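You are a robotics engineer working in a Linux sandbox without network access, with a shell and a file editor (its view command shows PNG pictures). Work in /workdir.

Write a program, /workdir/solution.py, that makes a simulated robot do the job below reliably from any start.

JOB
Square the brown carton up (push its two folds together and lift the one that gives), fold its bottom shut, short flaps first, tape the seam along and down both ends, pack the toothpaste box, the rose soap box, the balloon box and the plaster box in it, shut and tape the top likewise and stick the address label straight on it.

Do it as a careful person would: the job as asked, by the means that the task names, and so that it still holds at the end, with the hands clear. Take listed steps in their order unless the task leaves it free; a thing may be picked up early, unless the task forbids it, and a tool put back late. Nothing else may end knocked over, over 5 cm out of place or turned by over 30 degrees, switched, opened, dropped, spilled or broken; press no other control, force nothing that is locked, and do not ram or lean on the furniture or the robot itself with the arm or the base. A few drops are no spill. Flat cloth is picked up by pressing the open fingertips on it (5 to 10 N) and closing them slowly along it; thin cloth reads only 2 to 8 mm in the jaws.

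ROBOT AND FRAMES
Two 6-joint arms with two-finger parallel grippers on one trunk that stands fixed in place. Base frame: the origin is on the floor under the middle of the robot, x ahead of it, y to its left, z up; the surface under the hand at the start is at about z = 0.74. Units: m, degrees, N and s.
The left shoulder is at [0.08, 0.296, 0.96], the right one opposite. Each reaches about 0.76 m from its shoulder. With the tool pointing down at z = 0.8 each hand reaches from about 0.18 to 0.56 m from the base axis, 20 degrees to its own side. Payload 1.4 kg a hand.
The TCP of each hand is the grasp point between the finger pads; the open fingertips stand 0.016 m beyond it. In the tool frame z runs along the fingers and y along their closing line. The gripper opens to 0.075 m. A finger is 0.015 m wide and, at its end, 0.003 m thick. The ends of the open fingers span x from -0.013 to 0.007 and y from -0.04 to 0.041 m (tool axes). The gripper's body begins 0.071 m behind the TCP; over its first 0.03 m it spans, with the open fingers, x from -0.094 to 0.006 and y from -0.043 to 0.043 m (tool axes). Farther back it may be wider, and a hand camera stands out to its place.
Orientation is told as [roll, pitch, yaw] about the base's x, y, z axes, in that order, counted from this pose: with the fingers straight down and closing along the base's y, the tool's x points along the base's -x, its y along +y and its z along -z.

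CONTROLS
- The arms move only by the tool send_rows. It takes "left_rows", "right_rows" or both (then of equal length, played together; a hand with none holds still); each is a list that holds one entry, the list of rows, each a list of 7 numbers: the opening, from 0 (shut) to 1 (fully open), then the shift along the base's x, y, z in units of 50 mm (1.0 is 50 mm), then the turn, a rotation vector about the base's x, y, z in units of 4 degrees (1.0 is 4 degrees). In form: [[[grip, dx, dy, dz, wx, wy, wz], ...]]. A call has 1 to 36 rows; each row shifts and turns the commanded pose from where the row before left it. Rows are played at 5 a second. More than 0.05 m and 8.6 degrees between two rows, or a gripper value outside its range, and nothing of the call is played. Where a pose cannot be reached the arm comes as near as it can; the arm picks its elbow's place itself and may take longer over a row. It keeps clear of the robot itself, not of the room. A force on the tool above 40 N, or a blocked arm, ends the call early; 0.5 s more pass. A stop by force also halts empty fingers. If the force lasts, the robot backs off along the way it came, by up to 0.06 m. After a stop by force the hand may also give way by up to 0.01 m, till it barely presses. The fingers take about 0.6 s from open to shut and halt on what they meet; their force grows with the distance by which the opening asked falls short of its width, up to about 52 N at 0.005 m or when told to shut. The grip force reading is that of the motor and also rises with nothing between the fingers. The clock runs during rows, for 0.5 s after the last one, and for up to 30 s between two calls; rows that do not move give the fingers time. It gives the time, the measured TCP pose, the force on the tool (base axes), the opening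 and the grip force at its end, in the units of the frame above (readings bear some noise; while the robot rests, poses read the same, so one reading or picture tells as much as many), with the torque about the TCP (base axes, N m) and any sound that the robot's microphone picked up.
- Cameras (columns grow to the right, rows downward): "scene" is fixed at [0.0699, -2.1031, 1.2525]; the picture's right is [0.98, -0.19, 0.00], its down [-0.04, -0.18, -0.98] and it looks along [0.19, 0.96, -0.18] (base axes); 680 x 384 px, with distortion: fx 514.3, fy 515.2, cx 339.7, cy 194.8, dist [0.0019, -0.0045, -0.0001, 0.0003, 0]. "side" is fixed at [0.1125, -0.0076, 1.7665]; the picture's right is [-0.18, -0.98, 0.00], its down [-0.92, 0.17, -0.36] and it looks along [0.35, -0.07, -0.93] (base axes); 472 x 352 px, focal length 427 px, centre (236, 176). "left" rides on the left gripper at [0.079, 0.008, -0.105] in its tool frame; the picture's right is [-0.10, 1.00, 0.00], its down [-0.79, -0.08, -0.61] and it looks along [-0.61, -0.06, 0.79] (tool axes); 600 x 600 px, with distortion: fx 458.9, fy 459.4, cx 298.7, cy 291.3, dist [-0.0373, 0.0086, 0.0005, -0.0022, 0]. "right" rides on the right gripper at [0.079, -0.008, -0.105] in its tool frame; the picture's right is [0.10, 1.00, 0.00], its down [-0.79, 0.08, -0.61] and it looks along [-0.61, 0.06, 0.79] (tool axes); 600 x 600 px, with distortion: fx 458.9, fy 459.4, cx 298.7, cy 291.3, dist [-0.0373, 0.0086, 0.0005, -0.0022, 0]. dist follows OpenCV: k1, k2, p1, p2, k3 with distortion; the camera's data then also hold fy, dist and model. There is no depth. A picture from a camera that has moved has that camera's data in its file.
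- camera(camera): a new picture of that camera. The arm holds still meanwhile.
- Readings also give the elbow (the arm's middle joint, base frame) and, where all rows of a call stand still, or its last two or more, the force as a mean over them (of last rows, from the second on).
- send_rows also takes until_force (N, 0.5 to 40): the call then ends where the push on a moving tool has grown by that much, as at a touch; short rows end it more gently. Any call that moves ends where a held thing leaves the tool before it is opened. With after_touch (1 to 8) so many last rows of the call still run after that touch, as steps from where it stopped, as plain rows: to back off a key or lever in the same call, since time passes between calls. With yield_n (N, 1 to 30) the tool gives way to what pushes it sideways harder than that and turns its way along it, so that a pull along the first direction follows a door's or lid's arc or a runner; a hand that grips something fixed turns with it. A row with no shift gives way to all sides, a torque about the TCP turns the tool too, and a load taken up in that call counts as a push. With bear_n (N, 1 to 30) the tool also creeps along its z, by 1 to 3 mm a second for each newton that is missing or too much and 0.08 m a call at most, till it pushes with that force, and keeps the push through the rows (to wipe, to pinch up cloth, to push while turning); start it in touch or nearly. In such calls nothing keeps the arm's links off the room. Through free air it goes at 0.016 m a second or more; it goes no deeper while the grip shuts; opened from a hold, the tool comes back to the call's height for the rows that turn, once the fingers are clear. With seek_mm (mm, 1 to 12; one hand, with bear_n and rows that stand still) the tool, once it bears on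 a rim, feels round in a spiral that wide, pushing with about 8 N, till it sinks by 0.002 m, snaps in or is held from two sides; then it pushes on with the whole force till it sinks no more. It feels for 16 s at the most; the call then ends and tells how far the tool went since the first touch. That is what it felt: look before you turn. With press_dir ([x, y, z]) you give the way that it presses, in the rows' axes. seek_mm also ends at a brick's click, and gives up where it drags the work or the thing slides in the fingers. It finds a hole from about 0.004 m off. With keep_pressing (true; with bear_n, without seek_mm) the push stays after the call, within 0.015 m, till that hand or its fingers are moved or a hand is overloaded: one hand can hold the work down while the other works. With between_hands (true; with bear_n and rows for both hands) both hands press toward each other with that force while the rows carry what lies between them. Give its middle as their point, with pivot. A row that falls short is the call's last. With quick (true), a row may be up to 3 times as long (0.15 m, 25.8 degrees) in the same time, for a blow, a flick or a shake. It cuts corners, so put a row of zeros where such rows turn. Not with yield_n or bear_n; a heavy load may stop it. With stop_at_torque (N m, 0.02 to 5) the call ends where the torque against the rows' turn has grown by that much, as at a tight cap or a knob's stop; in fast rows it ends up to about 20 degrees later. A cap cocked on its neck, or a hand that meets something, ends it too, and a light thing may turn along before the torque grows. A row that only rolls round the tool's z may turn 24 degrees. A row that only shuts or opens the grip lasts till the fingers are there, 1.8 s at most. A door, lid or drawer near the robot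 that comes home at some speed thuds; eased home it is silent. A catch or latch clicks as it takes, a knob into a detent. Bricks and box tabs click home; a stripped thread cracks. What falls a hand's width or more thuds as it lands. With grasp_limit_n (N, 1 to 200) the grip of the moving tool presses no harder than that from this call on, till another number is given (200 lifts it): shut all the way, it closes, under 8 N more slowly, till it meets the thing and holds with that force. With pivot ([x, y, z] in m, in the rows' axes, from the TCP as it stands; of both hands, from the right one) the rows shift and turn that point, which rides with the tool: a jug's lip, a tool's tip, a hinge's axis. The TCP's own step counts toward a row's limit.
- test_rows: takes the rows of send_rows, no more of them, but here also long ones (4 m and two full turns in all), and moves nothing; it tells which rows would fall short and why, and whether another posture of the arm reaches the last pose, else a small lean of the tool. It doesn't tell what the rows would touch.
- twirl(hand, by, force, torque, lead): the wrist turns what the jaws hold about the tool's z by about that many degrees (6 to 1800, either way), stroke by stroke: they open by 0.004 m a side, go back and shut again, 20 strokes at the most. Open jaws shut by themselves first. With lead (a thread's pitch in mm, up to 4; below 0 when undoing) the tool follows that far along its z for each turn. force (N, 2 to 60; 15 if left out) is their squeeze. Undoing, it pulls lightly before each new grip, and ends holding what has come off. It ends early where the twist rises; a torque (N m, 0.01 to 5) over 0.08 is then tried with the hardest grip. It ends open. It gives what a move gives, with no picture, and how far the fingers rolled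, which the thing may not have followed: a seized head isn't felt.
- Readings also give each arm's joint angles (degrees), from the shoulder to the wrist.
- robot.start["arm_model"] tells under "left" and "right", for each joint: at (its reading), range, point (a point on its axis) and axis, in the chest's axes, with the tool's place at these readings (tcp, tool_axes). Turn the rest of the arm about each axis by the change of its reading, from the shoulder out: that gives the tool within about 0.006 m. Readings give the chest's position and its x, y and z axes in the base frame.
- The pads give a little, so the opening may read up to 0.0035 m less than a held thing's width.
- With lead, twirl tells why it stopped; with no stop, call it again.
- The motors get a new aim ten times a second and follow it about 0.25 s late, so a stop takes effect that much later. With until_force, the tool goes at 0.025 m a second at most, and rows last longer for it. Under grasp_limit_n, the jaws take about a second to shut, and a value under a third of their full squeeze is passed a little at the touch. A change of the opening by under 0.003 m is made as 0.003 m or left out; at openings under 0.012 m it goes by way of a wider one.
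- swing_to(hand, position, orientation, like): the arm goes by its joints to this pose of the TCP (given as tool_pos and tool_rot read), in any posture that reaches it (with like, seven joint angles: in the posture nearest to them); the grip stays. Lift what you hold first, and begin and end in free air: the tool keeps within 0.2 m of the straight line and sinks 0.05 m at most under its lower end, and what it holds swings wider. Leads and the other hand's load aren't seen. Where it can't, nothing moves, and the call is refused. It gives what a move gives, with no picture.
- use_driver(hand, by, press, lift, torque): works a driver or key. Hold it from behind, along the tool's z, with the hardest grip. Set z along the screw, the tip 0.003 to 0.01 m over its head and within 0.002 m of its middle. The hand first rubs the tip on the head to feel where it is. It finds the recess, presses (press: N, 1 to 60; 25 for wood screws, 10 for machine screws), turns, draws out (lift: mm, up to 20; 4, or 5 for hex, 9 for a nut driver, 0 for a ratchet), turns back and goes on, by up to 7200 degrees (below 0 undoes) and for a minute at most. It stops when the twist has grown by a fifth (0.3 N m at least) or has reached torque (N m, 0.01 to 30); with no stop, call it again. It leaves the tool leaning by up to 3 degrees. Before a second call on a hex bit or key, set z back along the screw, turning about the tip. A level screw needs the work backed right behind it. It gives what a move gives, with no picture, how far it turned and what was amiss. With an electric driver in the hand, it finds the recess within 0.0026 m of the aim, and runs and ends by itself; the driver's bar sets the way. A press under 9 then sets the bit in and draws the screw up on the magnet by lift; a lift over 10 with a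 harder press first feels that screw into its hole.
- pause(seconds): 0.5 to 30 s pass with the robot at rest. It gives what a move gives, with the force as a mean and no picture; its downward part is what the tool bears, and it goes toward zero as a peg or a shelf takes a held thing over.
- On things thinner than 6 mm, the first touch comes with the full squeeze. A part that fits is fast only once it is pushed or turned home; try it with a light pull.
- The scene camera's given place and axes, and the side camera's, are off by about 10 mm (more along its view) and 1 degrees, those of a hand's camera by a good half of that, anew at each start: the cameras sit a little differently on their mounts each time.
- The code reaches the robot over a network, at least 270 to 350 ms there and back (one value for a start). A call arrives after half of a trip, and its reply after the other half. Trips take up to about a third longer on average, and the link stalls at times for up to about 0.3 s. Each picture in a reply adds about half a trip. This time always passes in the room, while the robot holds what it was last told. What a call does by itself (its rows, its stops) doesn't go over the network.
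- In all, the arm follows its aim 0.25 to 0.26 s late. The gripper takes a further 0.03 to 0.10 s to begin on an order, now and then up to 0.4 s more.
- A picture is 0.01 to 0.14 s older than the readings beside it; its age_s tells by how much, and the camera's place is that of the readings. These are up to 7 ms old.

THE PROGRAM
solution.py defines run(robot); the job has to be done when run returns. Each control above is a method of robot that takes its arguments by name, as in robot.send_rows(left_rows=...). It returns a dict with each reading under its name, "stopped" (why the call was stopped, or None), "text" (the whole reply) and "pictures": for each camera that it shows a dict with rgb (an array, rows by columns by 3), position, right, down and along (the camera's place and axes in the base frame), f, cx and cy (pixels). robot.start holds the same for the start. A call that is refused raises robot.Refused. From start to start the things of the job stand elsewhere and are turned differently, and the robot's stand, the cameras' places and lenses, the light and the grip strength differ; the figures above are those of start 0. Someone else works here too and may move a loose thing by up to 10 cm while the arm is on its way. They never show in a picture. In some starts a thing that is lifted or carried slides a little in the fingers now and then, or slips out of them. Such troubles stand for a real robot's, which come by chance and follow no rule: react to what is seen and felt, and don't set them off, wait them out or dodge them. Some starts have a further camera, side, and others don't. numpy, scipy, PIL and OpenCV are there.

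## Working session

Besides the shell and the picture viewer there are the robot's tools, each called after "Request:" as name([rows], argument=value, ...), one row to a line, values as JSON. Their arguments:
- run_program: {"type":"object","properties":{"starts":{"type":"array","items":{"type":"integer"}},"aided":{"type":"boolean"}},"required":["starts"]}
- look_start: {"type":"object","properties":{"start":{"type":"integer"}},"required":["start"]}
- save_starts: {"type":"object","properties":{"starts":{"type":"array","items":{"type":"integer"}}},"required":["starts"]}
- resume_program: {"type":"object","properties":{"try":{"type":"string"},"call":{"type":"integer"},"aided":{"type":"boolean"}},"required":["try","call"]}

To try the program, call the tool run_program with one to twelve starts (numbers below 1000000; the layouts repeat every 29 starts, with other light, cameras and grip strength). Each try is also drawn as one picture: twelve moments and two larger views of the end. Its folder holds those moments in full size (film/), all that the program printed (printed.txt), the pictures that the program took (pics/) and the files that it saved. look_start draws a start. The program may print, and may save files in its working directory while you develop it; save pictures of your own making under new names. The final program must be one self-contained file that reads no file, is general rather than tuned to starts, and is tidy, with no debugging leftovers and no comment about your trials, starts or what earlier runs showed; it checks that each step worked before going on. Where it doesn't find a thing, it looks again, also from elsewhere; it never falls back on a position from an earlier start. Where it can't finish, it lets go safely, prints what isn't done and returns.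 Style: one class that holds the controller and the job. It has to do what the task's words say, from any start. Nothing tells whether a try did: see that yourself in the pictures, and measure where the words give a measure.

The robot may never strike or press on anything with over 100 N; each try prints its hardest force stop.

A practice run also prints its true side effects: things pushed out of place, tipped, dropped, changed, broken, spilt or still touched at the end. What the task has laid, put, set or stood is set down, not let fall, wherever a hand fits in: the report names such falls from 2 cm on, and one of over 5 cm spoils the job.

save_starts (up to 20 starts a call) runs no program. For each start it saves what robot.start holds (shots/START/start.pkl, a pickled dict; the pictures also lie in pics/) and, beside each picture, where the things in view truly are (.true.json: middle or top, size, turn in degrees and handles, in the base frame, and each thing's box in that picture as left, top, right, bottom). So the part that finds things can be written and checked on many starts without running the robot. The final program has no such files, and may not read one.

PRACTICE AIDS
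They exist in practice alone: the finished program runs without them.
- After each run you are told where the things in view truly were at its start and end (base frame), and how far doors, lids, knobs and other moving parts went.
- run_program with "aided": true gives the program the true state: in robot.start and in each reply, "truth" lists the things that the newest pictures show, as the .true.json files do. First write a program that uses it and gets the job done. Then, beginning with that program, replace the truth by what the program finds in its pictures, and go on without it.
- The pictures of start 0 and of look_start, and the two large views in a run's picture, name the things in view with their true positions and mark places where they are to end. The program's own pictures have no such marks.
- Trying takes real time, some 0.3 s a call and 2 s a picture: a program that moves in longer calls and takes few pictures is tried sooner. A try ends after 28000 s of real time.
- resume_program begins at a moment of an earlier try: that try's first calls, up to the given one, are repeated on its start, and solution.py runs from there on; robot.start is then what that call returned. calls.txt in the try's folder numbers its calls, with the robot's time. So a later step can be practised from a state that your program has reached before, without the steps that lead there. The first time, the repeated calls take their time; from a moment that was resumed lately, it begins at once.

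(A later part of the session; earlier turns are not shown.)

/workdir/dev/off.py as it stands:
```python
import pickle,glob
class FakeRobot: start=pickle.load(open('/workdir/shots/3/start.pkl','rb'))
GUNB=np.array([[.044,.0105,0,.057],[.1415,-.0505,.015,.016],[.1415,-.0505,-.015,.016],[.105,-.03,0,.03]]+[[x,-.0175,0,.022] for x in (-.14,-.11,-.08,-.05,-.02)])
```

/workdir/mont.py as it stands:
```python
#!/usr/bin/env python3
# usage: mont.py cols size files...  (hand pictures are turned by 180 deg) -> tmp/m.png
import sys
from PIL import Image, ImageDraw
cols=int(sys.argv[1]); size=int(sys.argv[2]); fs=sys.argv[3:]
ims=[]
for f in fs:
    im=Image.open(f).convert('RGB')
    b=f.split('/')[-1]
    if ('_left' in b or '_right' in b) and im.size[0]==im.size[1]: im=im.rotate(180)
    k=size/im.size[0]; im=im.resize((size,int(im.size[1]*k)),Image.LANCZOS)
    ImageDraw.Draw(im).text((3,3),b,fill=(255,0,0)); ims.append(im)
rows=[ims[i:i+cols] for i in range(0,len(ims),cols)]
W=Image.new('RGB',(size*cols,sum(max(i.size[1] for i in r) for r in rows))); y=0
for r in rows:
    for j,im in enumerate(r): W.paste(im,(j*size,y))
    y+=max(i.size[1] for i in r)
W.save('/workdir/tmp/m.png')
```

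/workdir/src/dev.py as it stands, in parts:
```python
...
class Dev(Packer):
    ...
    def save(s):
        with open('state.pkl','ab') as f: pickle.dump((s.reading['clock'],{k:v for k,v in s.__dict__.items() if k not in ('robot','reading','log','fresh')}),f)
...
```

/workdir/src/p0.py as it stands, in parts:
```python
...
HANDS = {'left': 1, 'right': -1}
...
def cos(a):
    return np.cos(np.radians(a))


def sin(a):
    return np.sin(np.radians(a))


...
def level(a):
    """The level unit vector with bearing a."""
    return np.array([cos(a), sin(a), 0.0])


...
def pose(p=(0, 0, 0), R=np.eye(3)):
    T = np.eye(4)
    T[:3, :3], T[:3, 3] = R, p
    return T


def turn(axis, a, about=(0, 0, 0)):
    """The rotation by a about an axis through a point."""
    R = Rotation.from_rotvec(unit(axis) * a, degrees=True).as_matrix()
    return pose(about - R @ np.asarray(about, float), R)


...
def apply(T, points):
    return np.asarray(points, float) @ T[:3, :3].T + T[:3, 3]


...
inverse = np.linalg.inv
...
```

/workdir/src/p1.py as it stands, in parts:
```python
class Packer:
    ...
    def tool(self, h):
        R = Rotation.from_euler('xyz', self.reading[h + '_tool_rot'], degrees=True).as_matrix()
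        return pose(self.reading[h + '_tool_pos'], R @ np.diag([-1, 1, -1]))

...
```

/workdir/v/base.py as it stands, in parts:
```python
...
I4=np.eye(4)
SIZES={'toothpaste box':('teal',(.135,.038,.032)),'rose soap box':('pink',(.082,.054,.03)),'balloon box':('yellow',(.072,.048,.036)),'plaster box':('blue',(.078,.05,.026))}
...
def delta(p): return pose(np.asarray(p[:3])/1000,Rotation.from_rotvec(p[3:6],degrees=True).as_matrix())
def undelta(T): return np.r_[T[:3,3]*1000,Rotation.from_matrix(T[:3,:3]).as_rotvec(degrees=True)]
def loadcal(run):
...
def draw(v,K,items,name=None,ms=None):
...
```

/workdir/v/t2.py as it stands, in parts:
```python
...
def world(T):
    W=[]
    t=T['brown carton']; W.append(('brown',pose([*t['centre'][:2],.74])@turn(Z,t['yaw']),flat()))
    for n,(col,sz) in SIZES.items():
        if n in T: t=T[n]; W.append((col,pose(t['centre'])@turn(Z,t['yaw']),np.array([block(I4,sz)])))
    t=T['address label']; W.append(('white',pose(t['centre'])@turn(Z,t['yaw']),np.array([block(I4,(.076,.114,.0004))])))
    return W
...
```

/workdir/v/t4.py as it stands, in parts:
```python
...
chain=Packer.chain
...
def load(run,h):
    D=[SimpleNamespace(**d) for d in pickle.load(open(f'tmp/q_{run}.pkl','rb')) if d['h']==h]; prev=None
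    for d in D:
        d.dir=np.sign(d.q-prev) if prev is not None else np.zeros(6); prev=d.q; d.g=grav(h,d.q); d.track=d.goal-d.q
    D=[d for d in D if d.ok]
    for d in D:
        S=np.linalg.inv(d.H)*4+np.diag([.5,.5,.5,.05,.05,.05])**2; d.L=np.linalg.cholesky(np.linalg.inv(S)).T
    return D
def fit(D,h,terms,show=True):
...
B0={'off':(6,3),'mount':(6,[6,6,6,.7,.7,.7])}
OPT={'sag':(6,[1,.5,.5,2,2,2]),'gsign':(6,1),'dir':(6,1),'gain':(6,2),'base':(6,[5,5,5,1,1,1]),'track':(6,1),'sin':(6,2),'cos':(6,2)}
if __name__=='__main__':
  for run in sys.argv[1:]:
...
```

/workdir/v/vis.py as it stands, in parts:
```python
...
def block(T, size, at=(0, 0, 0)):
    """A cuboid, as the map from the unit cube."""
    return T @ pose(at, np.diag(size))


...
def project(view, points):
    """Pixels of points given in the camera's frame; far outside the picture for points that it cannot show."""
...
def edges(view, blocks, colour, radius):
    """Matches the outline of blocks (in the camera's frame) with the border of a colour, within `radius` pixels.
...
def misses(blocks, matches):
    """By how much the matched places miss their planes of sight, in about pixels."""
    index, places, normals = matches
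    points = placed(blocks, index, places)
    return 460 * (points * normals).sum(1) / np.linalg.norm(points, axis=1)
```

View /workdir/tmp/m.png

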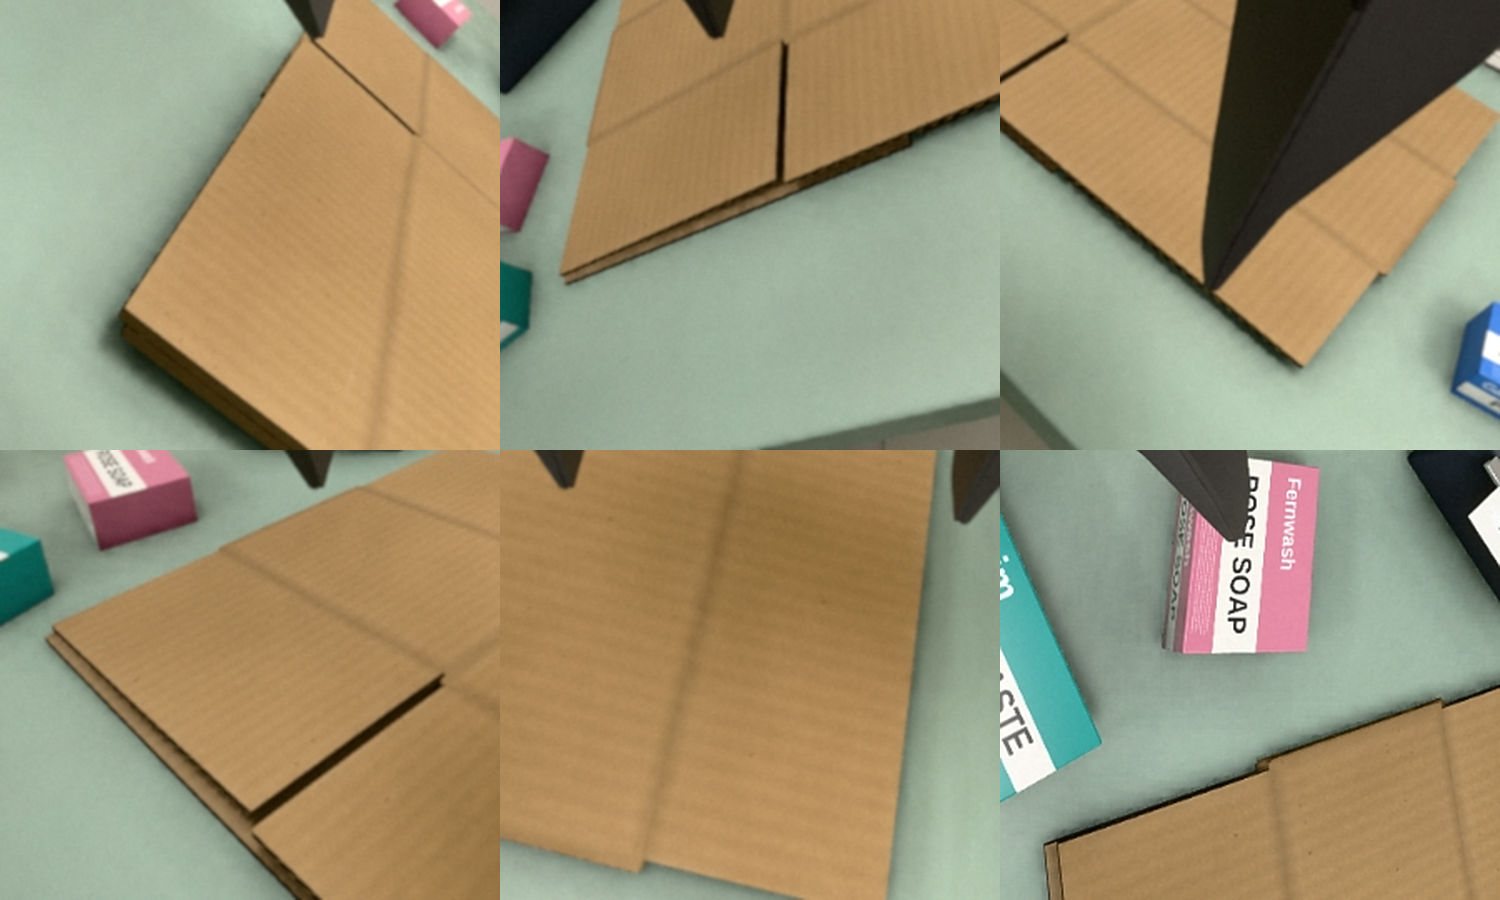

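```bash
cd /workdir; cat >> v/vis.py <<'EOF'


def carton_blocks(K, shear=0.0, top=(0, 0, 0, 0), bottom=(0, 0, 0, 0)):
    """The panels of the carton: z along the tube, y along its long walls; flaps in the order far, left, near, right."""
    across = 0.085 * level(-shear)
    blocks = []
    for k, (middle, facing) in enumerate(((across, 0), (0.12 * Y, 90 - shear), (-across, 180), (-0.12 * Y, 270 - shear))):
        wall, length, height = K @ pose(middle) @ turn(Z, facing) @ pose(0.00175 * X), (0.24, 0.17)[k % 2], (0.101, 0.094)[k % 2]
        blocks.append(block(wall, (0.0035, length, height)))
        for end, angles in ((0, top), (180, bottom)):
            hinge = wall @ turn(X, end) @ pose(height / 2 * Z) @ turn(Y, -angles[k])
            blocks.append(block(hinge, (0.0035, length - 0.006, 0.0855), 0.04275 * Z))
    return np.array(blocks)


def flat_blocks(shear=87.7):
    """The flat carton; x points away from the robot and y to its left, from the table under the middle."""
    return carton_blocks(pose((0.0035 + 0.085 * cos(shear)) * Z) @ turn(Y, -90), shear)
EOF
cat > v/t6.py <<'EOF'
exec(open('v/t4.py').read().split("if __name__")[0])
def world(T):
    t=T['brown carton']; W=[('brown',pose([*t['centre'][:2],.74])@turn(Z,t['yaw']+90)@pose(-.085*Y),flat_blocks())]
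    for n,(col,sz) in SIZES.items():
        if n in T: t=T[n]; W.append((col,pose(t['centre'])@turn(Z,t['yaw']),np.array([block(I4,sz)])))
    t=T['address label']; W.append(('white',pose(t['centre'])@turn(Z,t['yaw']),np.array([block(I4,(.076,.114,.0004))])))
    return W
def jac(f,x,eps=.01):
    r=f(x); return r,np.array([(f(x+eps*e)-r)/eps for e in np.eye(len(x))]).T
if __name__=='__main__':
  run=sys.argv[1]; T,V=loadcal(run); W0=world(T); nW=len(W0); Q=pickle.load(open(f'tmp/q_{run}.pkl','rb'))
  def wd(s): return [(col,Pz@pose((s[3*i]/1000,s[3*i+1]/1000,0))@turn(Z,s[3*i+2]),B) for i,(col,Pz,B) in enumerate(W0)]
  s=np.zeros(3*nW); prior=np.tile([.4,.4,.3],nW)
  for v,q in zip(V,Q): v.p=q['p']; v.M=q['M']
  def res(v,p,W): Ki=inverse(v.tool@delta(p)@v.M); return np.concatenate([misses(Ki@Pz@B,m) for (col,Pz,B),m in zip(W,v.ms)])
  for it in range(5):
    W=wd(s); Ws=[wd(s+.01*e) for e in np.eye(len(s))]; A=np.diag(1/prior**2)*10; b=-A@s; good=[]
    for v in V:
        Ki=inverse(v.tool@delta(v.p)@v.M); v.ms=[edges(v,Ki@Pz@B,col,3+(it<2)*2) for col,Pz,B in W]; r=res(v,v.p,W); v.ok=False
        if len(r)<60: continue
        w=1/np.sqrt(1+(r/.7)**2); Jp=np.array([(res(v,v.p+.01*e,W)-r)/.01*w for e in np.eye(6)]).T; Js=np.array([(res(v,v.p,Wk)-r)/.01*w for Wk in Ws]).T
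        v.H=Jp.T@Jp; Hi=np.linalg.inv(v.H+np.diag([.01]*3+[.1]*3)); v.sd=np.sqrt(np.diag(Hi)); v.med=np.median(np.abs(r)); v.ok=v.sd[3:].max()<.3 and v.med<1.2
        if v.ok: A+=Js.T@Js-Js.T@Jp@Hi@Jp.T@Js; b-=Js.T@(r*w)-Js.T@Jp@Hi@Jp.T@(r*w); good.append((v,Hi,Jp,Js,r*w))
    ds=np.linalg.solve(A,b); s+=ds
    for v,Hi,Jp,Js,r in good: v.p=v.p-Hi@Jp.T@(r+Js@ds)
  print(run,len(good),'med',np.median([v.med for v,*_ in good]),s)
  for i,(col,Pz,B) in enumerate(W):
      r=np.concatenate([misses(inverse(v.tool@delta(v.p)@v.M)@Pz@B,v.ms[i]) for v,*_ in good]); print('  ',col,len(r),np.percentile(r,[10,25,50,75,90]) if len(r) else '')
  pickle.dump([{k:getattr(v,k,None) for k in ('h','q','goal','tool','M','p','H','ok')} for v in V],open(f'tmp/q_{run}.pkl','wb'))
  for h in HANDS:
    D=load(run,h); fit(D,h,B0); fit(D,h,dict(B0,base=OPT['base']))
  G=[v for v,*_ in good]
  Image.fromarray(np.hstack([cv2.resize(draw(v,v.tool@delta(v.p)@v.M,[P@B for _,P,B in W],ms=v.ms)[::-1,::-1],(800,800)) for v in (G[5],G[12])])).save('tmp/m.png')
EOF
python3 v/t6.py 062_start8 > tmp/a & python3 v/t6.py 062_start0 >tmp/b; wait; cat tmp/a tmp/b
```

```text
062_start8 23 med 0.3271890065851015 [-0.06 -0.1   0.05  0.05  0.31 -0.11 -0.03 -0.05  0.05 -0.19  0.01 -0.02  0.03 -0.   -0.03 -0.04 -0.12 -0.16]
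   brown 3783 [-1.13 -0.37  0.01  0.3   0.8 ]
   teal 693 [-0.47 -0.14  0.14  0.65  2.83]
   pink 645 [-0.3  -0.07  0.23  0.61  1.38]
   yellow 362 [-0.22  0.08  0.43  0.85  2.32]
   blue 218 [-0.41  0.02  0.41  1.71  3.19]
   white 794 [-0.71 -0.45 -0.19 -0.01  0.2 ]
                           chi 1.36 cost 73 med [1.22 1.75 0.79 0.31 0.16 0.15]
        off [ 0.26  0.45 -0.62  0.64  0.87  3.69]
        mount [-3.39 -5.08  8.81 -0.8  -0.44 -0.39]
  base                     chi 1.27 cost 66 med [1.16 1.38 0.85 0.34 0.09 0.15]
        off [ 0.36  0.24 -0.47  0.68  0.95  3.74]
        mount [-3.38 -5.14  8.48 -0.84 -0.46 -0.42]
        base [ 1.71  0.97 -0.05 -0.13  0.12 -0.04]
                           chi 1.75 cost 46 med [1.73 1.84 1.57 0.23 0.1  0.19]
        off [-0.07  0.09  0.46 -0.93  0.7   1.54]
        mount [ 2.79  1.25 -0.72 -0.9  -0.16 -0.11]
  base                     chi 1.34 cost 32 med [1.16 1.38 1.3  0.28 0.15 0.18]
        off [-0.01  1.21 -1.22 -0.14  0.67  1.65]
        mount [ 1.69  0.71  2.55 -0.9  -0.01  0.04]
        base [-6.45 -2.38 -3.69 -0.08 -0.64 -0.  ]
062_start0 33 med 0.366216564157689 [-0.09 -0.42  0.35 -0.26 -0.03  0.31 -0.07 -0.18  0.09 -0.14  0.09  0.04  0.05  0.03 -0.01  0.09  0.18 -0.01]
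   brown 5774 [-1.13 -0.41  0.01  0.35  0.98]
   teal 885 [-0.49 -0.13  0.17  0.68  2.88]
   pink 935 [-0.29 -0.04  0.27  0.68  1.99]
   yellow 260 [-0.09  0.07  0.41  1.34  3.44]
   blue 378 [-0.43 -0.17  0.23  0.71  2.07]
   white 932 [-0.82 -0.54 -0.18  0.06  0.25]
                           chi 2.01 cost 176 med [1.59 1.14 1.07 0.1  0.13 0.14]
        off [ 1.56 -0.22  0.35 -0.49  4.05 -1.72]
        mount [-7.79  3.68  7.85 -0.44 -0.11  0.21]
  base                     chi 1.63 cost 125 med [0.83 0.97 0.68 0.12 0.13 0.12]
        off [ 1.15 -0.35  0.47 -0.22  4.05 -1.87]
        mount [-6.94  4.05  5.43 -0.47 -0.17  0.26]
        base [ 1.43 -4.29 -3.09  0.1  -0.25 -0.13]
                           chi 1.63 cost 72 med [1.22 1.61 1.26 0.16 0.21 0.15]
        off [-0.44  0.43  0.19 -0.86 -0.93  0.19]
        mount [  4.95   5.14 -13.58   0.37  -0.23  -0.37]
  base                     chi 1.36 cost 56 med [0.98 1.32 1.14 0.18 0.14 0.13]
        off [-0.29  0.88 -0.38 -0.5  -0.99  0.35]
        mount [  4.84   5.57 -12.36   0.42  -0.21  -0.3 ]
        base [-1.96 -1.98 -3.43  0.02 -0.55 -0.03]
```

```bash
cd /workdir; python3 v/t6.py 062_start3 | head -1; cat > v/t7.py <<'EOF'
exec(open('v/t4.py').read().split("if __name__")[0])
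sets=[(h,load(r,h)) for r in ('062_start0','062_start3','062_start8') for h in HANDS]
def go(terms):
    n=len(sets)*12; pri=np.r_[np.tile([3]*6+[6,6,6,.7,.7,.7],len(sets)),np.concatenate([np.broadcast_to(OPT[t][1],6) for t in terms]+[[]])]
    def errs(x):
        g={t:x[n+6*i:n+6*i+6] for i,t in enumerate(terms)}; z=np.zeros(6); E=[]
        for k,(h,D) in enumerate(sets):
            for d in D:
                dq=x[12*k:12*k+6]+g.get('sag',z)*d.g+g.get('gsign',z)*np.tanh(d.g/.03)+g.get('dir',z)*d.dir
                B=pose((.06,.3*HANDS[h],.96)); b=g.get('base',z)*([1,HANDS[h],1,HANDS[h],1,HANDS[h]])
                E.append((d,undelta(d.Ti@B@delta(b)@inverse(B)@chain(h,d.q+dq)[0]@d.M@delta(x[12*k+6:12*k+12])@inverse(d.M))-d.p))
        return E
    for h,D in sets:
        for d in D: d.Ti=inverse(chain(h,d.q)[0])
    f=least_squares(lambda x: np.r_[np.concatenate([d.L@e for d,e in errs(x)]),x/pri],np.zeros(len(pri)),loss='soft_l1',f_scale=2,max_nfev=8,x_scale=pri)
    print(terms,'cost %.0f'%f.cost,np.median(np.abs([e for d,e in errs(f.x)]),0)); print(f.x[n:].reshape(-1,6))
    return f
for t in sys.argv[1:]: f=go([k for k in t.split(',') if k])
print(f.x[:72].reshape(6,12))
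EOF
python3 v/t7.py , sag gsign > tmp/a & python3 v/t7.py sag,gsign,dir,base >tmp/b; wait; grep -v '^ *\[*\[.*\] *\]*$' tmp/a | head -0; head -6 tmp/a; cat tmp/b
```

```text
062_start3 13 med 0.39804968394386153 [-0.05 -0.26  0.11  0.07 -0.08 -0.09 -0.01 -0.04 -0.02  0.04  0.04  0.02  0.02  0.01 -0.   -0.16  0.02  0.01]
[] cost 1341 [2.08 2.58 2.96 0.33 0.35 0.25]
[]
['sag'] cost 1163 [1.87 2.75 2.53 0.34 0.35 0.23]
[[-0.    0.04 -0.04  0.72  0.52  0.03]]
['gsign'] cost 1204 [2.06 2.58 2.63 0.32 0.37 0.25]
[[-0.   -0.08 -0.09  0.19  0.1   0.04]]
['sag', 'gsign', 'dir', 'base'] cost 1151 [1.66 2.38 2.5  0.37 0.25 0.24]
[[-0.    0.07 -0.04  0.23  0.32 -0.01]
 [-0.   -0.13 -0.06  0.17  0.03 -0.02]
 [-0.12 -0.04 -0.01  0.01 -0.12 -0.07]
 [-0.88 -2.36 -0.36  0.07 -0.25  0.09]]
[[ 1.21  0.56 -0.06 -0.58  3.61 -1.55 -5.18  2.43  3.56 -0.35 -0.3   0.07]
 [-0.59 -1.02  0.32  0.36 -0.74 -0.06  0.32 -0.21 -2.96  0.13 -0.01 -0.02]
 [-0.4  -0.78  0.09  0.33  0.15  1.04 -0.18 -1.53 -1.92  0.17  0.04 -0.04]
 [-0.69 -0.95 -0.75 -0.8   0.74  1.14  0.5   0.11 -0.12 -0.01 -0.02  0.04]
 [-0.13  1.04 -0.21 -0.41  0.46  3.29 -1.98 -0.79  3.35 -0.14 -0.15 -0.27]
 [-0.22 -0.05  0.07 -0.27  0.09  1.21  0.38  1.09 -0.27 -0.2  -0.06  0.03]]
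```

```bash
cd /workdir; python3 - <<'EOF'
s=open('v/t7.py').read()
a=s.index("    f=least_squares"); b=s.index("    print(terms")
s=s[:a]+"""    F=lambda x: np.r_[np.concatenate([d.L@e for d,e in errs(x)]),x/pri]; x=np.zeros(len(pri))
    for it in range(2):
        r=F(x); J=np.array([(F(x+.01*e)-r)/.01 for e in np.eye(len(x))]).T; dx=0*x; w=np.ones(len(r))
        for k in range(20):
            dx=-np.linalg.lstsq(J*w[:,None],r*w,rcond=None)[0]; w=1/np.sqrt(1+((r+J@dx)/2)**2); w[-len(x):]=1
        x=x+dx
    f=SimpleNamespace(x=x,cost=2*np.log(1+(F(x)/2)**2).sum())
"""+s[b:]
open('v/t7.py','w').write(s)
EOF
python3 v/t7.py , sag gsign > tmp/a & python3 v/t7.py base sag,gsign,dir >tmp/b; wait; head -6 tmp/a; cat tmp/b
```

```text
[] cost 339 [1.08 1.69 1.3  0.18 0.17 0.16]
[]
['sag'] cost 299 [1.24 1.53 1.09 0.21 0.14 0.16]
[[-0.    0.05  0.13  0.46  0.4  -0.02]]
['gsign'] cost 316 [1.14 1.66 1.16 0.22 0.16 0.14]
[[ 0.   -0.15  0.18  0.15  0.06  0.04]]
['base'] cost 326 [0.94 1.77 1.17 0.21 0.17 0.16]
[[ 0.06 -0.57 -1.95  0.07 -0.34 -0.12]]
['sag', 'gsign', 'dir'] cost 259 [1.03 1.55 1.08 0.2  0.14 0.17]
[[ 0.    0.05  0.13  0.39  0.38  0.33]
 [-0.   -0.26 -0.01  0.04  0.03 -0.06]
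 [-0.1  -0.02 -0.01  0.03  0.03 -0.01]]
[[  1.58  -0.35  -0.23  -0.46   3.97  -1.64  -7.62   3.13   8.32  -0.4   -0.12   0.23]
 [ -0.38   0.15  -0.24  -0.9   -0.95   0.23   3.82   4.36 -12.83   0.38  -0.21  -0.28]
 [ -0.16  -0.23   0.01  -0.86   0.08   1.44  -2.05   0.63  -7.54   0.26   0.15   0.08]
 [  0.6   -2.26   1.49  -3.49   1.16   2.79   2.98   3.06  -5.68  -0.28  -0.23  -0.09]
 [  0.25   0.25  -1.03   0.49   0.84   3.66  -3.34  -4.37   9.42  -0.62  -0.42  -0.44]
 [ -0.03   0.09  -0.07  -0.97   0.46   1.5    1.52   1.69  -1.27  -0.68  -0.25  -0.15]]
```

```bash
cd /workdir
python3 - <<'EOF'
import pickle,numpy as np
L=pickle.load(open('tmp/layouts.pkl','rb')); 
L=L if isinstance(L,dict) else dict(enumerate(L))
names=set()
for k,T in L.items(): names|=set(T)
print([n for n in names if 'carton' not in n])
def f(T,n):
    t=T.get(n); 
    if not t: return ' '*14
    c=t.get('centre',t.get('top')); return f"{c[0]*100:3.0f},{c[1]*100:4.0f},{t['yaw']:5.0f}"
ks=['brown carton inside','toothpaste box','rose soap box','balloon box','address label','plaster box','blue tape gun','leaflet']
print(ks)
for k,T in L.items(): print(f"{k:2d}",'|'.join(f(T,n) for n in ks))
EOF
```

```text
['rose soap box', 'label feeder', 'toothpaste box', 'balloon box', 'plaster box', 'blue tape gun', 'address label']
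['brown carton inside', 'toothpaste box', 'rose soap box', 'balloon box', 'address label', 'plaster box', 'blue tape gun', 'leaflet']
 0  46,   2,  -89| 34,  23,  -73| 45,  23, -101| 36,  37, -102| 60,  24,  -59| 46, -36,  -76| 47, -48,  -14|              
 1  47,  10,  -81| 38,  31,   67| 49,  37,  114| 54,  53,  -38| 62,  34,  -95| 38, -24,  -81|              |              
 2  47,  11,  -91| 42,  34,   71| 60,  32,  151| 57,  47,   32| 71,  32,  -80| 43, -28, -104|              |              
 3  40,  -0,  -90| 31,  19,  104| 42,  24,  168| 35,  37,  138| 54,  24,  -90| 34, -37,  -93| 48, -44,   10|              
 4  35,   2,  -64| 34,  42,  -96| 34,  22,    1| 45,  49,  155| 48,  31,  -83| 32, -29, -101|              |              
 5  36,  16, -103| 29,  40,  -92| 38,  39,  177| 36,  52,  101| 52,  41,  -62| 30, -20,  -98| 43, -26,   -3|              
 6  40,  14,  -90| 30,  42,   78| 41,  34,  -93| 42,  50,   -8| 54,  39,  -90| 34, -22,  -93|              |              
 7  46,  11, -113| 36,  32, -120| 40,  48,  108| 55,  48,  -98| 46,  33,  -98| 33, -27,  -87|              |              
 8  40,   1,  -82| 45,  28,  -99| 54,  25, -103| 56,  46,  -58| 65,  27,  -83| 42, -32,  -87| 55, -42,   10|              
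 9  39,   3,  -76| 38,  45,   45| 48,  24, -157| 50,  43,  176| 60,  27,  -94| 44, -36,  -83|              |              
10  44,  14,  -85| 41,  37,  103| 52,  34,  -51| 44,  51,  -56| 65,  36,  -95| 47, -19,  -78|              |              
11  43,  14,  -72| 44,  54, -126| 53,  37,  -98| 68,  50,   23| 69,  36, -114| 53, -20, -103|              |              
12  44,   0,  -73| 40,  38,  -63| 42,  26,  -99| 32,  19,  -31| 59,  28, -104| 38, -29,  -79|              |              
13  38,  -4,  -73| 37,  27,    5| 38,  18, -104| 41,  37,   79| 60,  20, -119| 32, -38,  -73|              |              
14  40,  12,  -95| 28,  35,  -90| 36,  30, -176| 36,  45,   78| 49,  42,  -97| 33, -23,  -86|              |              
15  39,   9,  -92| 37,  30,  -88| 46,  30,  -83| 62,  50, -173| 58,  32,  -71| 40, -26,  -94|              |              
16  42,  -6,  -78| 29,  23, -101| 28,   9, -126| 40,  22,    3| 50,  21,  -77| 31, -29,  -99|              |              
17  41,  -2, -106| 32,  28, -104| 41,  17,   90| 43,  29,  -98| 53,  28,  -82| 38, -35, -103|              |              
18  48,  11, -111| 38,  25, -104| 47,  33,  -89| 43,  52, -173| 62,  34,  -94| 37, -27,  -85|              |              
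19  43,  -2,  -70| 40,  28,   82| 49,  22,  -89| 50,  38,   58| 65,  26, -116| 40, -34,  -90|              |              
20  48,   8,  -96| 45,  43,  -92| 36,  26,  -94| 35,  42,  -65| 56,  30,  -56| 32, -30, -102|              |              
21  42,  15,  -87| 32,  37,  -83| 40,  38,  -96| 40,  58, -132| 52,  41, -124| 34, -21,  -98|              |              
22  46,  -0,  -90| 58,  36,  169| 36,  30,   70| 46,  26,  122| 58,  24,  -90| 38, -37,  -93|              |              
23  47,  14,  -95| 37,  43,  -86| 50,  34,  143| 50,  46, -116| 64,  37,  -83| 39, -24,  -64|              |              
24  46,  -4,  -70| 39,  37, -101| 43,  18,  -45| 50,  38,   14| 60,  20,  -58| 39, -33,  -61|              |              
25  40,  14,  -90| 33,  35,  -66| 44,  39,  163| 44,  48,   78| 54,  39,  -90| 34, -22,  -93| 48, -29,   10|              
26  48,  -1,  -97| 38,  24,  -87| 46,  20,   80| 52,  36,   16| 58,  24,  -90| 38, -37,  -93|              |              
27  46,   1,  -87| 41,  24,  -98| 49,  26,   96| 52,  40,  -23| 64,  26,  -73| 42, -32,  -76|              |              
28  48,  18,  -87| 42,  40,  -83| 53,  43,   -9| 44,  53, -107| 67,  39, -124| 42, -16,  -97|              |              
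```

```bash
cd /workdir; ./mont.py 6 330 $(for i in $(seq 0 28); do ls shots/$i/pics/*side.png; done); python3 -c "
from PIL import Image; print(Image.open('tmp/m.png').size)"
```

```text
(1980, 1230)
```

View /workdir/tmp/m.png

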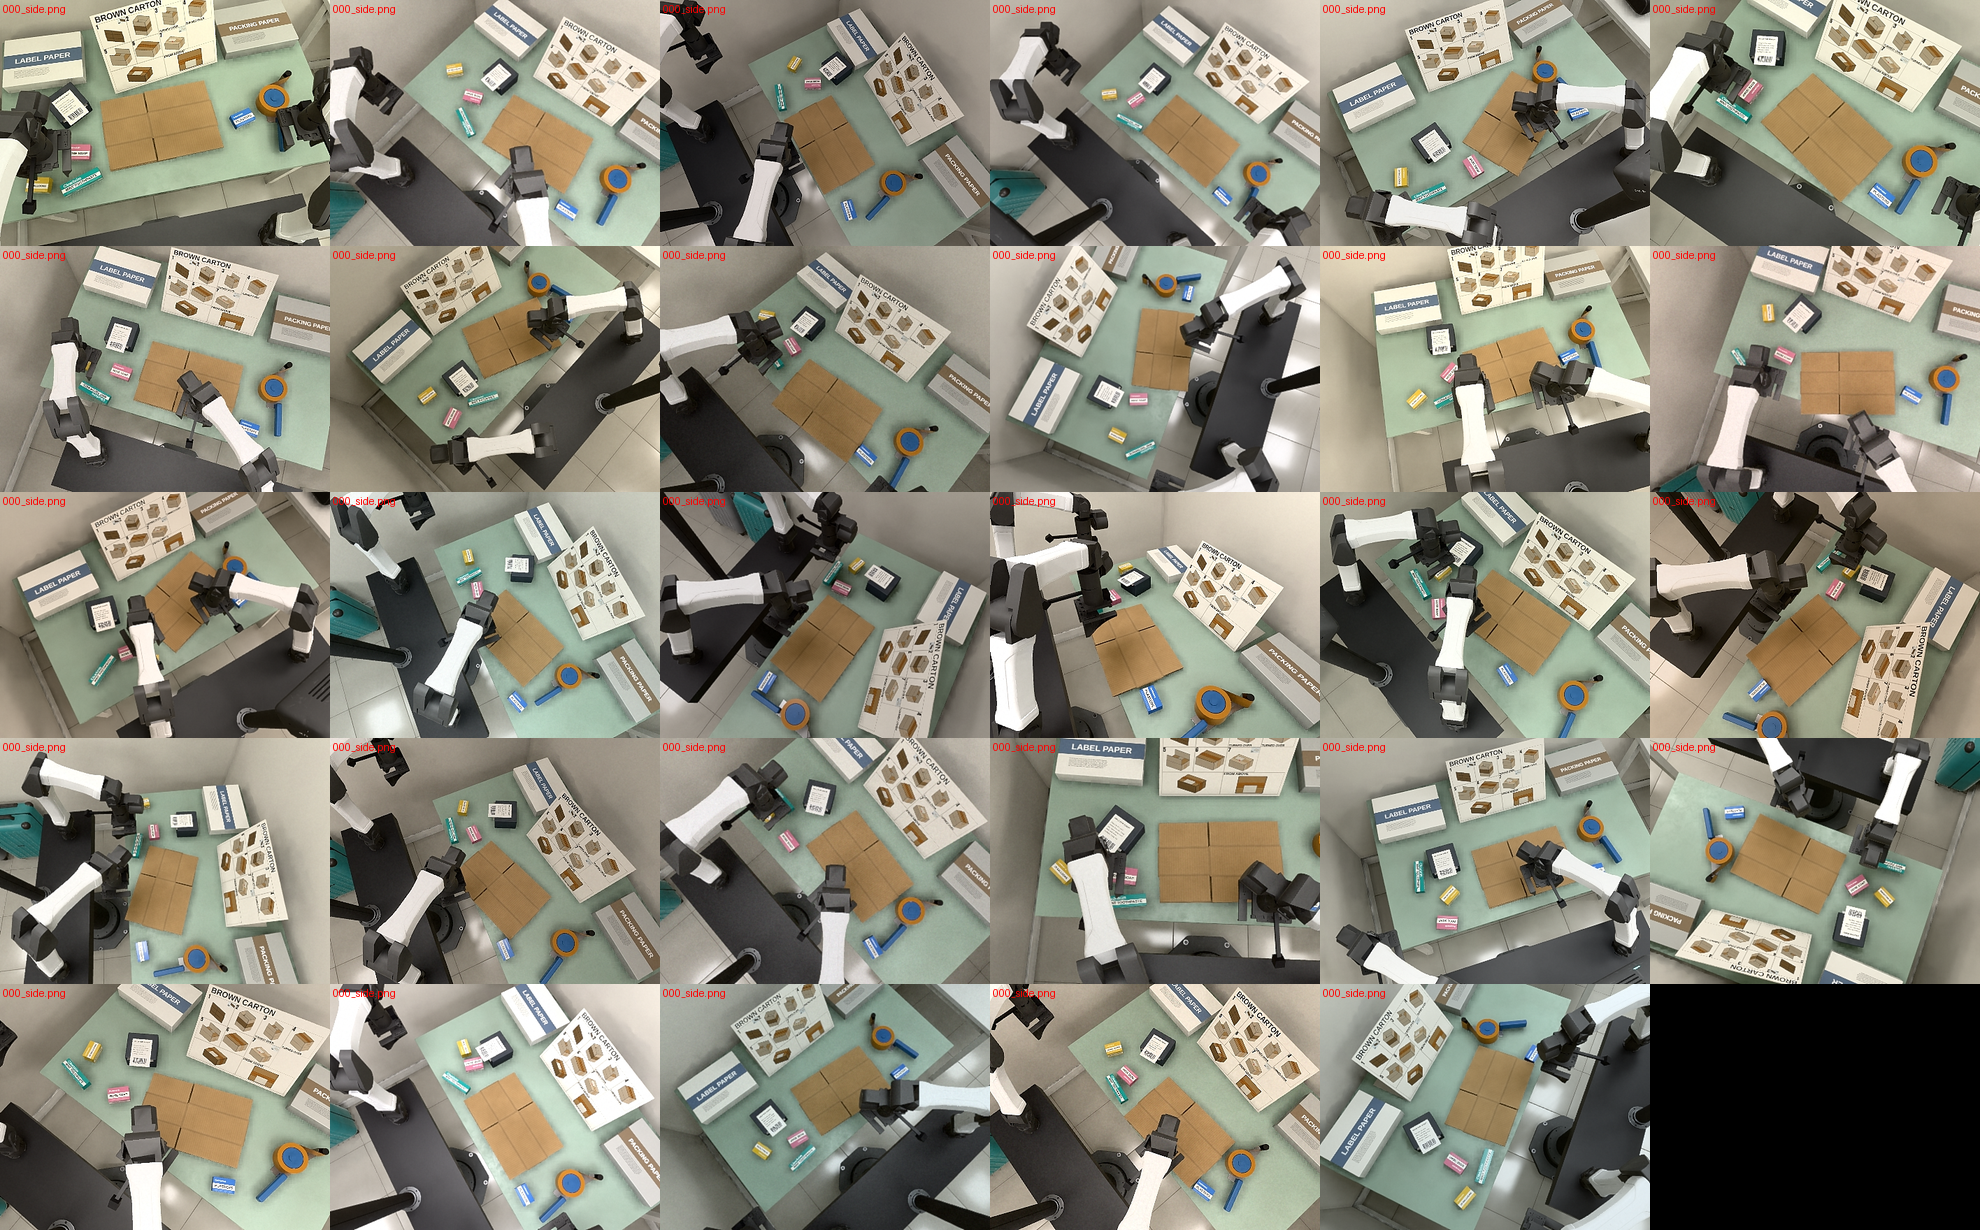

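```bash
cd /workdir; python3 - <<'EOF'
import pickle,numpy as np
L=pickle.load(open('tmp/layouts.pkl','rb')); L=L if isinstance(L,dict) else dict(enumerate(L))
o=[]
for k,T in L.items():
    a,b=T.get('brown carton back wall'),T['brown carton inside']
    o.append((round(a['centre'][1]-b['top'][1],2),a['now']) if a else None)
print(o); print({t['foot_top_z'][0] for T in L.values() for n,t in T.items() if n.endswith('box')})
EOF
cat > v/t8.py <<'EOF'
exec(open('v/base.py').read())
ims=[]
for run in ('062_start0','062_start3','062_start8'):
    T,V=loadcal(run); Q=pickle.load(open(f'tmp/q_{run}.pkl','rb')); t=T['blue tape gun']; G=pose(t['centre'])@turn(Z,t['yaw'])
    for v,q in zip(V,Q):
        K=v.tool@delta(q['p'])@q['M']; p=project(v,apply(inverse(K)@G,[[.14,-.05,0],[-.1,-.02,0],[.04,.05,0]]))
        if v.h=='right' and p.min()>0 and p.max()<600 and v.masks['orange'].sum()>5000: ims.append(draw(v,K,[[block(G,(.307,.125,.058))]])[::-1,::-1]); print(v.file)
Image.fromarray(np.hstack(ims[:3])).save('tmp/m.png')
EOF
python3 v/t8.py; ls runs/05[0-3]*/pics/*right.png runs/04[2-9]*/pics/*right.png | head -20
```

```text
[(-0.17, 178.0), (-0.16, 178.0), (-0.17, 178.0), (-0.17, 178.0), (-0.13, 178.0), None, (-0.17, 178.0), (-0.17, 178.0), None, (-0.15, 178.0), (-0.16, 178.0), (-0.15, 178.0), (-0.15, 178.0), (-0.15, 178.0), (-0.17, 178.0), (-0.17, 178.0), (-0.16, 178.0), (-0.18, 178.0), (-0.17, 178.0), (-0.15, 178.0), (-0.17, 178.0), (-0.17, 178.0), (-0.17, 178.0), (-0.17, 178.0), (-0.14, 178.0), (-0.17, 178.0), (-0.17, 178.0), (-0.17, 178.0), (-0.17, 178.0)]
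{0.74}
runs/062_start3/pics/026_right.png
runs/062_start3/pics/045_right.png
runs/062_start3/pics/100_right.png
runs/062_start8/pics/027_right.png
runs/042_start3/pics/098_right.png
runs/043_start3/pics/106_right.pngls: cannot access 'runs/05[0-3]*/pics/*right.png': No such file or directory
```

View /workdir/tmp/m.png

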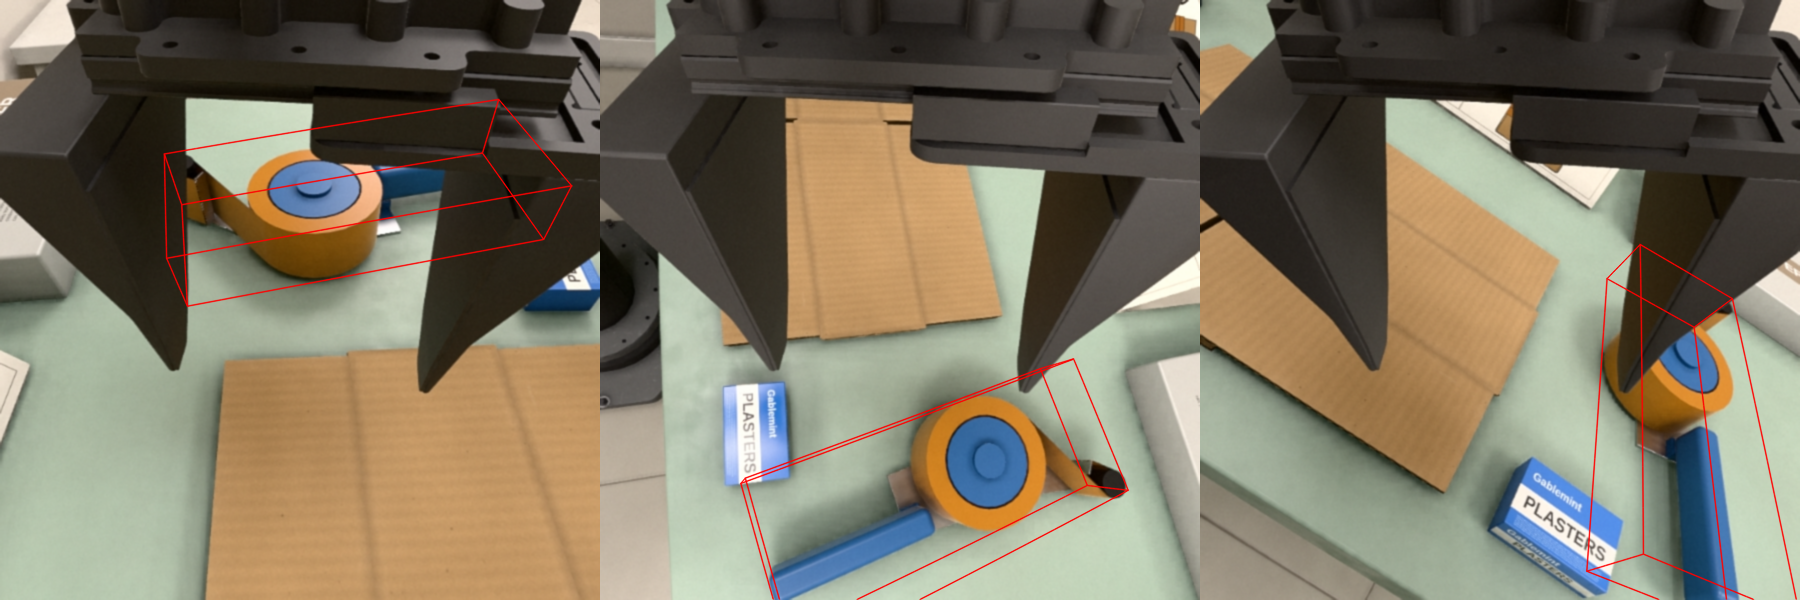

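```bash
cd /workdir; cat > v/t9.py <<'EOF'
exec(open('v/t6.py').read().split("if __name__")[0])
def disc(T,r,h,at,n=8): return [block(T@pose(at)@turn(Z,180*k/n),(2*r*1.006*cos(90/n),2*r*1.006*sin(90/n),h)) for k in range(n)]
def gunb(G,d):
    d=d/1000
    return [('orange',np.array(disc(G,.052+d[0],.048+d[1],(.044+d[2],.0105+d[3],d[4]))+[block(G@pose((.107,-.026,d[4]))@turn(Z,-33),(.07,.002,.048+d[1]))])),
       ('blue',np.array([block(G,(.14+d[5],.022+d[6],.03+d[7]),(-.0835+d[8],-.0175+d[9],d[10]))]+disc(G,.031+d[11],.001,(.044+d[2],.0105+d[3],.024+d[4]+d[1]/2))))]
VV=[]
for run in ('062_start0','062_start3','062_start8'):
    T,V=loadcal(run); Q=pickle.load(open(f'tmp/q_{run}.pkl','rb')); t=T['blue tape gun']; G=pose(t['centre'])@turn(Z,t['yaw'])
    for v,q in zip(V,Q):
        v.K=v.tool@delta(q['p'])@q['M']; v.G=G
        if v.h=='right' and q['ok'] and v.masks['orange'].sum()>500: VV.append(v)
d=np.zeros(12)
for rad in (10,6,4,3):
    for v in VV: v.ms=[edges(v,inverse(v.K)@B,c,rad) for c,B in gunb(v.G,d)]
    f=least_squares(lambda d: np.r_[np.concatenate([misses(inverse(v.K)@B,m) for v in VV for (c,B),m in zip(gunb(v.G,d),v.ms)]),d/5],d,loss='cauchy',max_nfev=8); d=f.x; print(len(VV),len(f.fun),np.median(np.abs(f.fun)),d)
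VV.sort(key=lambda v:-sum(len(m[0]) for m in v.ms))
ims=[draw(v,v.K,[B for c,B in gunb(v.G,d)],ms=v.ms)[::-1,::-1] for v in VV[:2]]+[np.array(Image.open('runs/043_start3/pics/106_right.png').convert('RGB'))[::-1,::-1]]
Image.fromarray(np.hstack(ims)).save('tmp/m.png')
EOF
python3 v/t9.py
```

```text
Traceback (most recent call last):
  File "/workdir/v/t9.py", line 1, in <module>
    exec(open('v/t6.py').read().split("if __name__")[0])
    ~~~~^^^^^^^^^^^^^^^^^^^^^^^^^^^^^^^^^^^^^^^^^^^^^^^^
  File "<string>", line 1
    exec(open('v/t4.py').read().split("
                                      ^
SyntaxError: unterminated string literal (detected at line 1)
```

View /workdir/tmp/m.png

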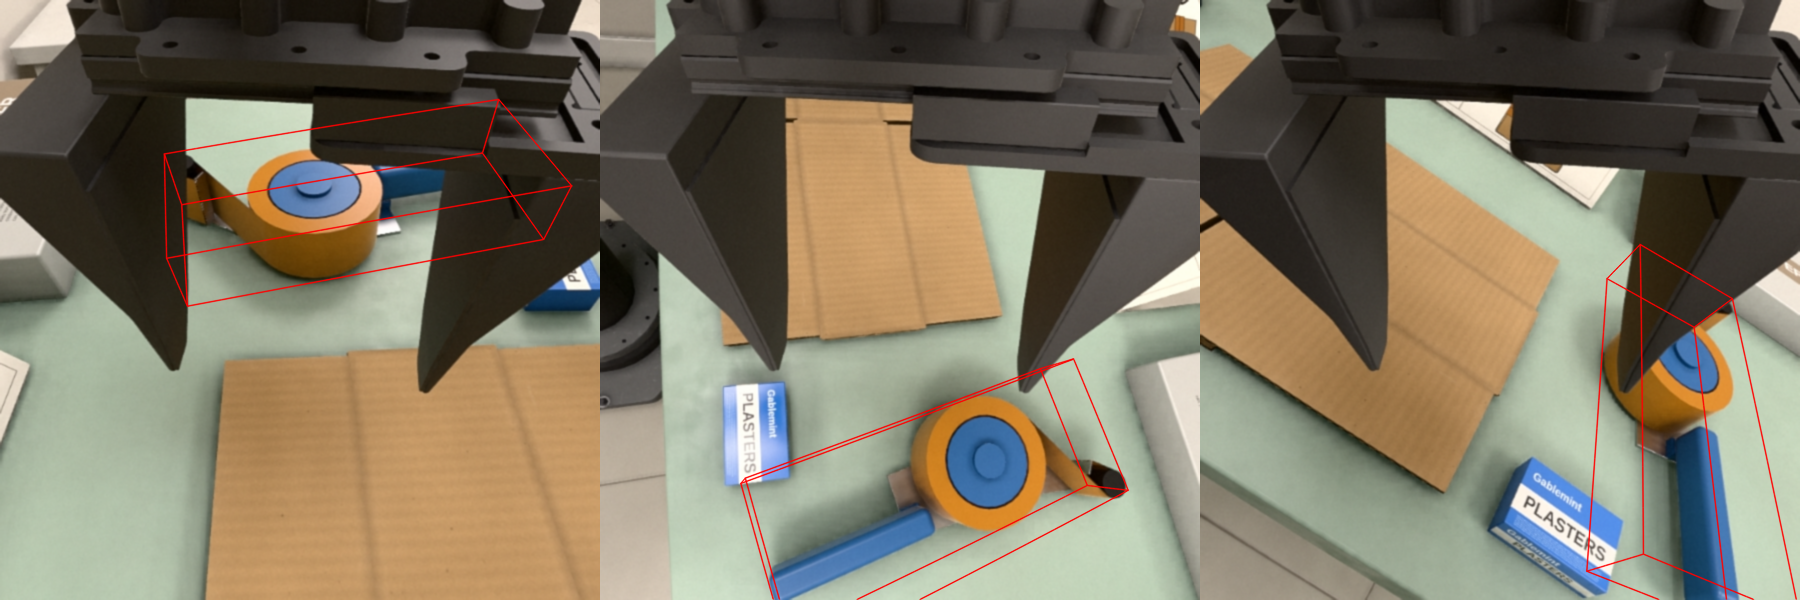

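```bash
cd /workdir; sed -i "1s#.*#exec(open('v/base.py').read())#" v/t9.py; python3 v/t9.py && echo done
```

```text
15 34 0.3288668954879267 [-0.6   2.72 -8.93 -1.08 -0.67  0.    0.    0.    0.    0.    0.    3.12]
15 37 0.22230040372334314 [-1.72  6.88 -9.41 -0.6  -1.02 -0.    0.    0.    0.    0.    0.    4.98]
15 35 0.17093231816601387 [-1.5   5.91 -9.03 -0.83 -0.81  0.    0.    0.    0.    0.    0.    4.99]
15 35 0.18556621465613343 [-1.16  6.06 -9.45 -0.93 -0.63  0.    0.    0.    0.    0.    0.    5.27]
done
```

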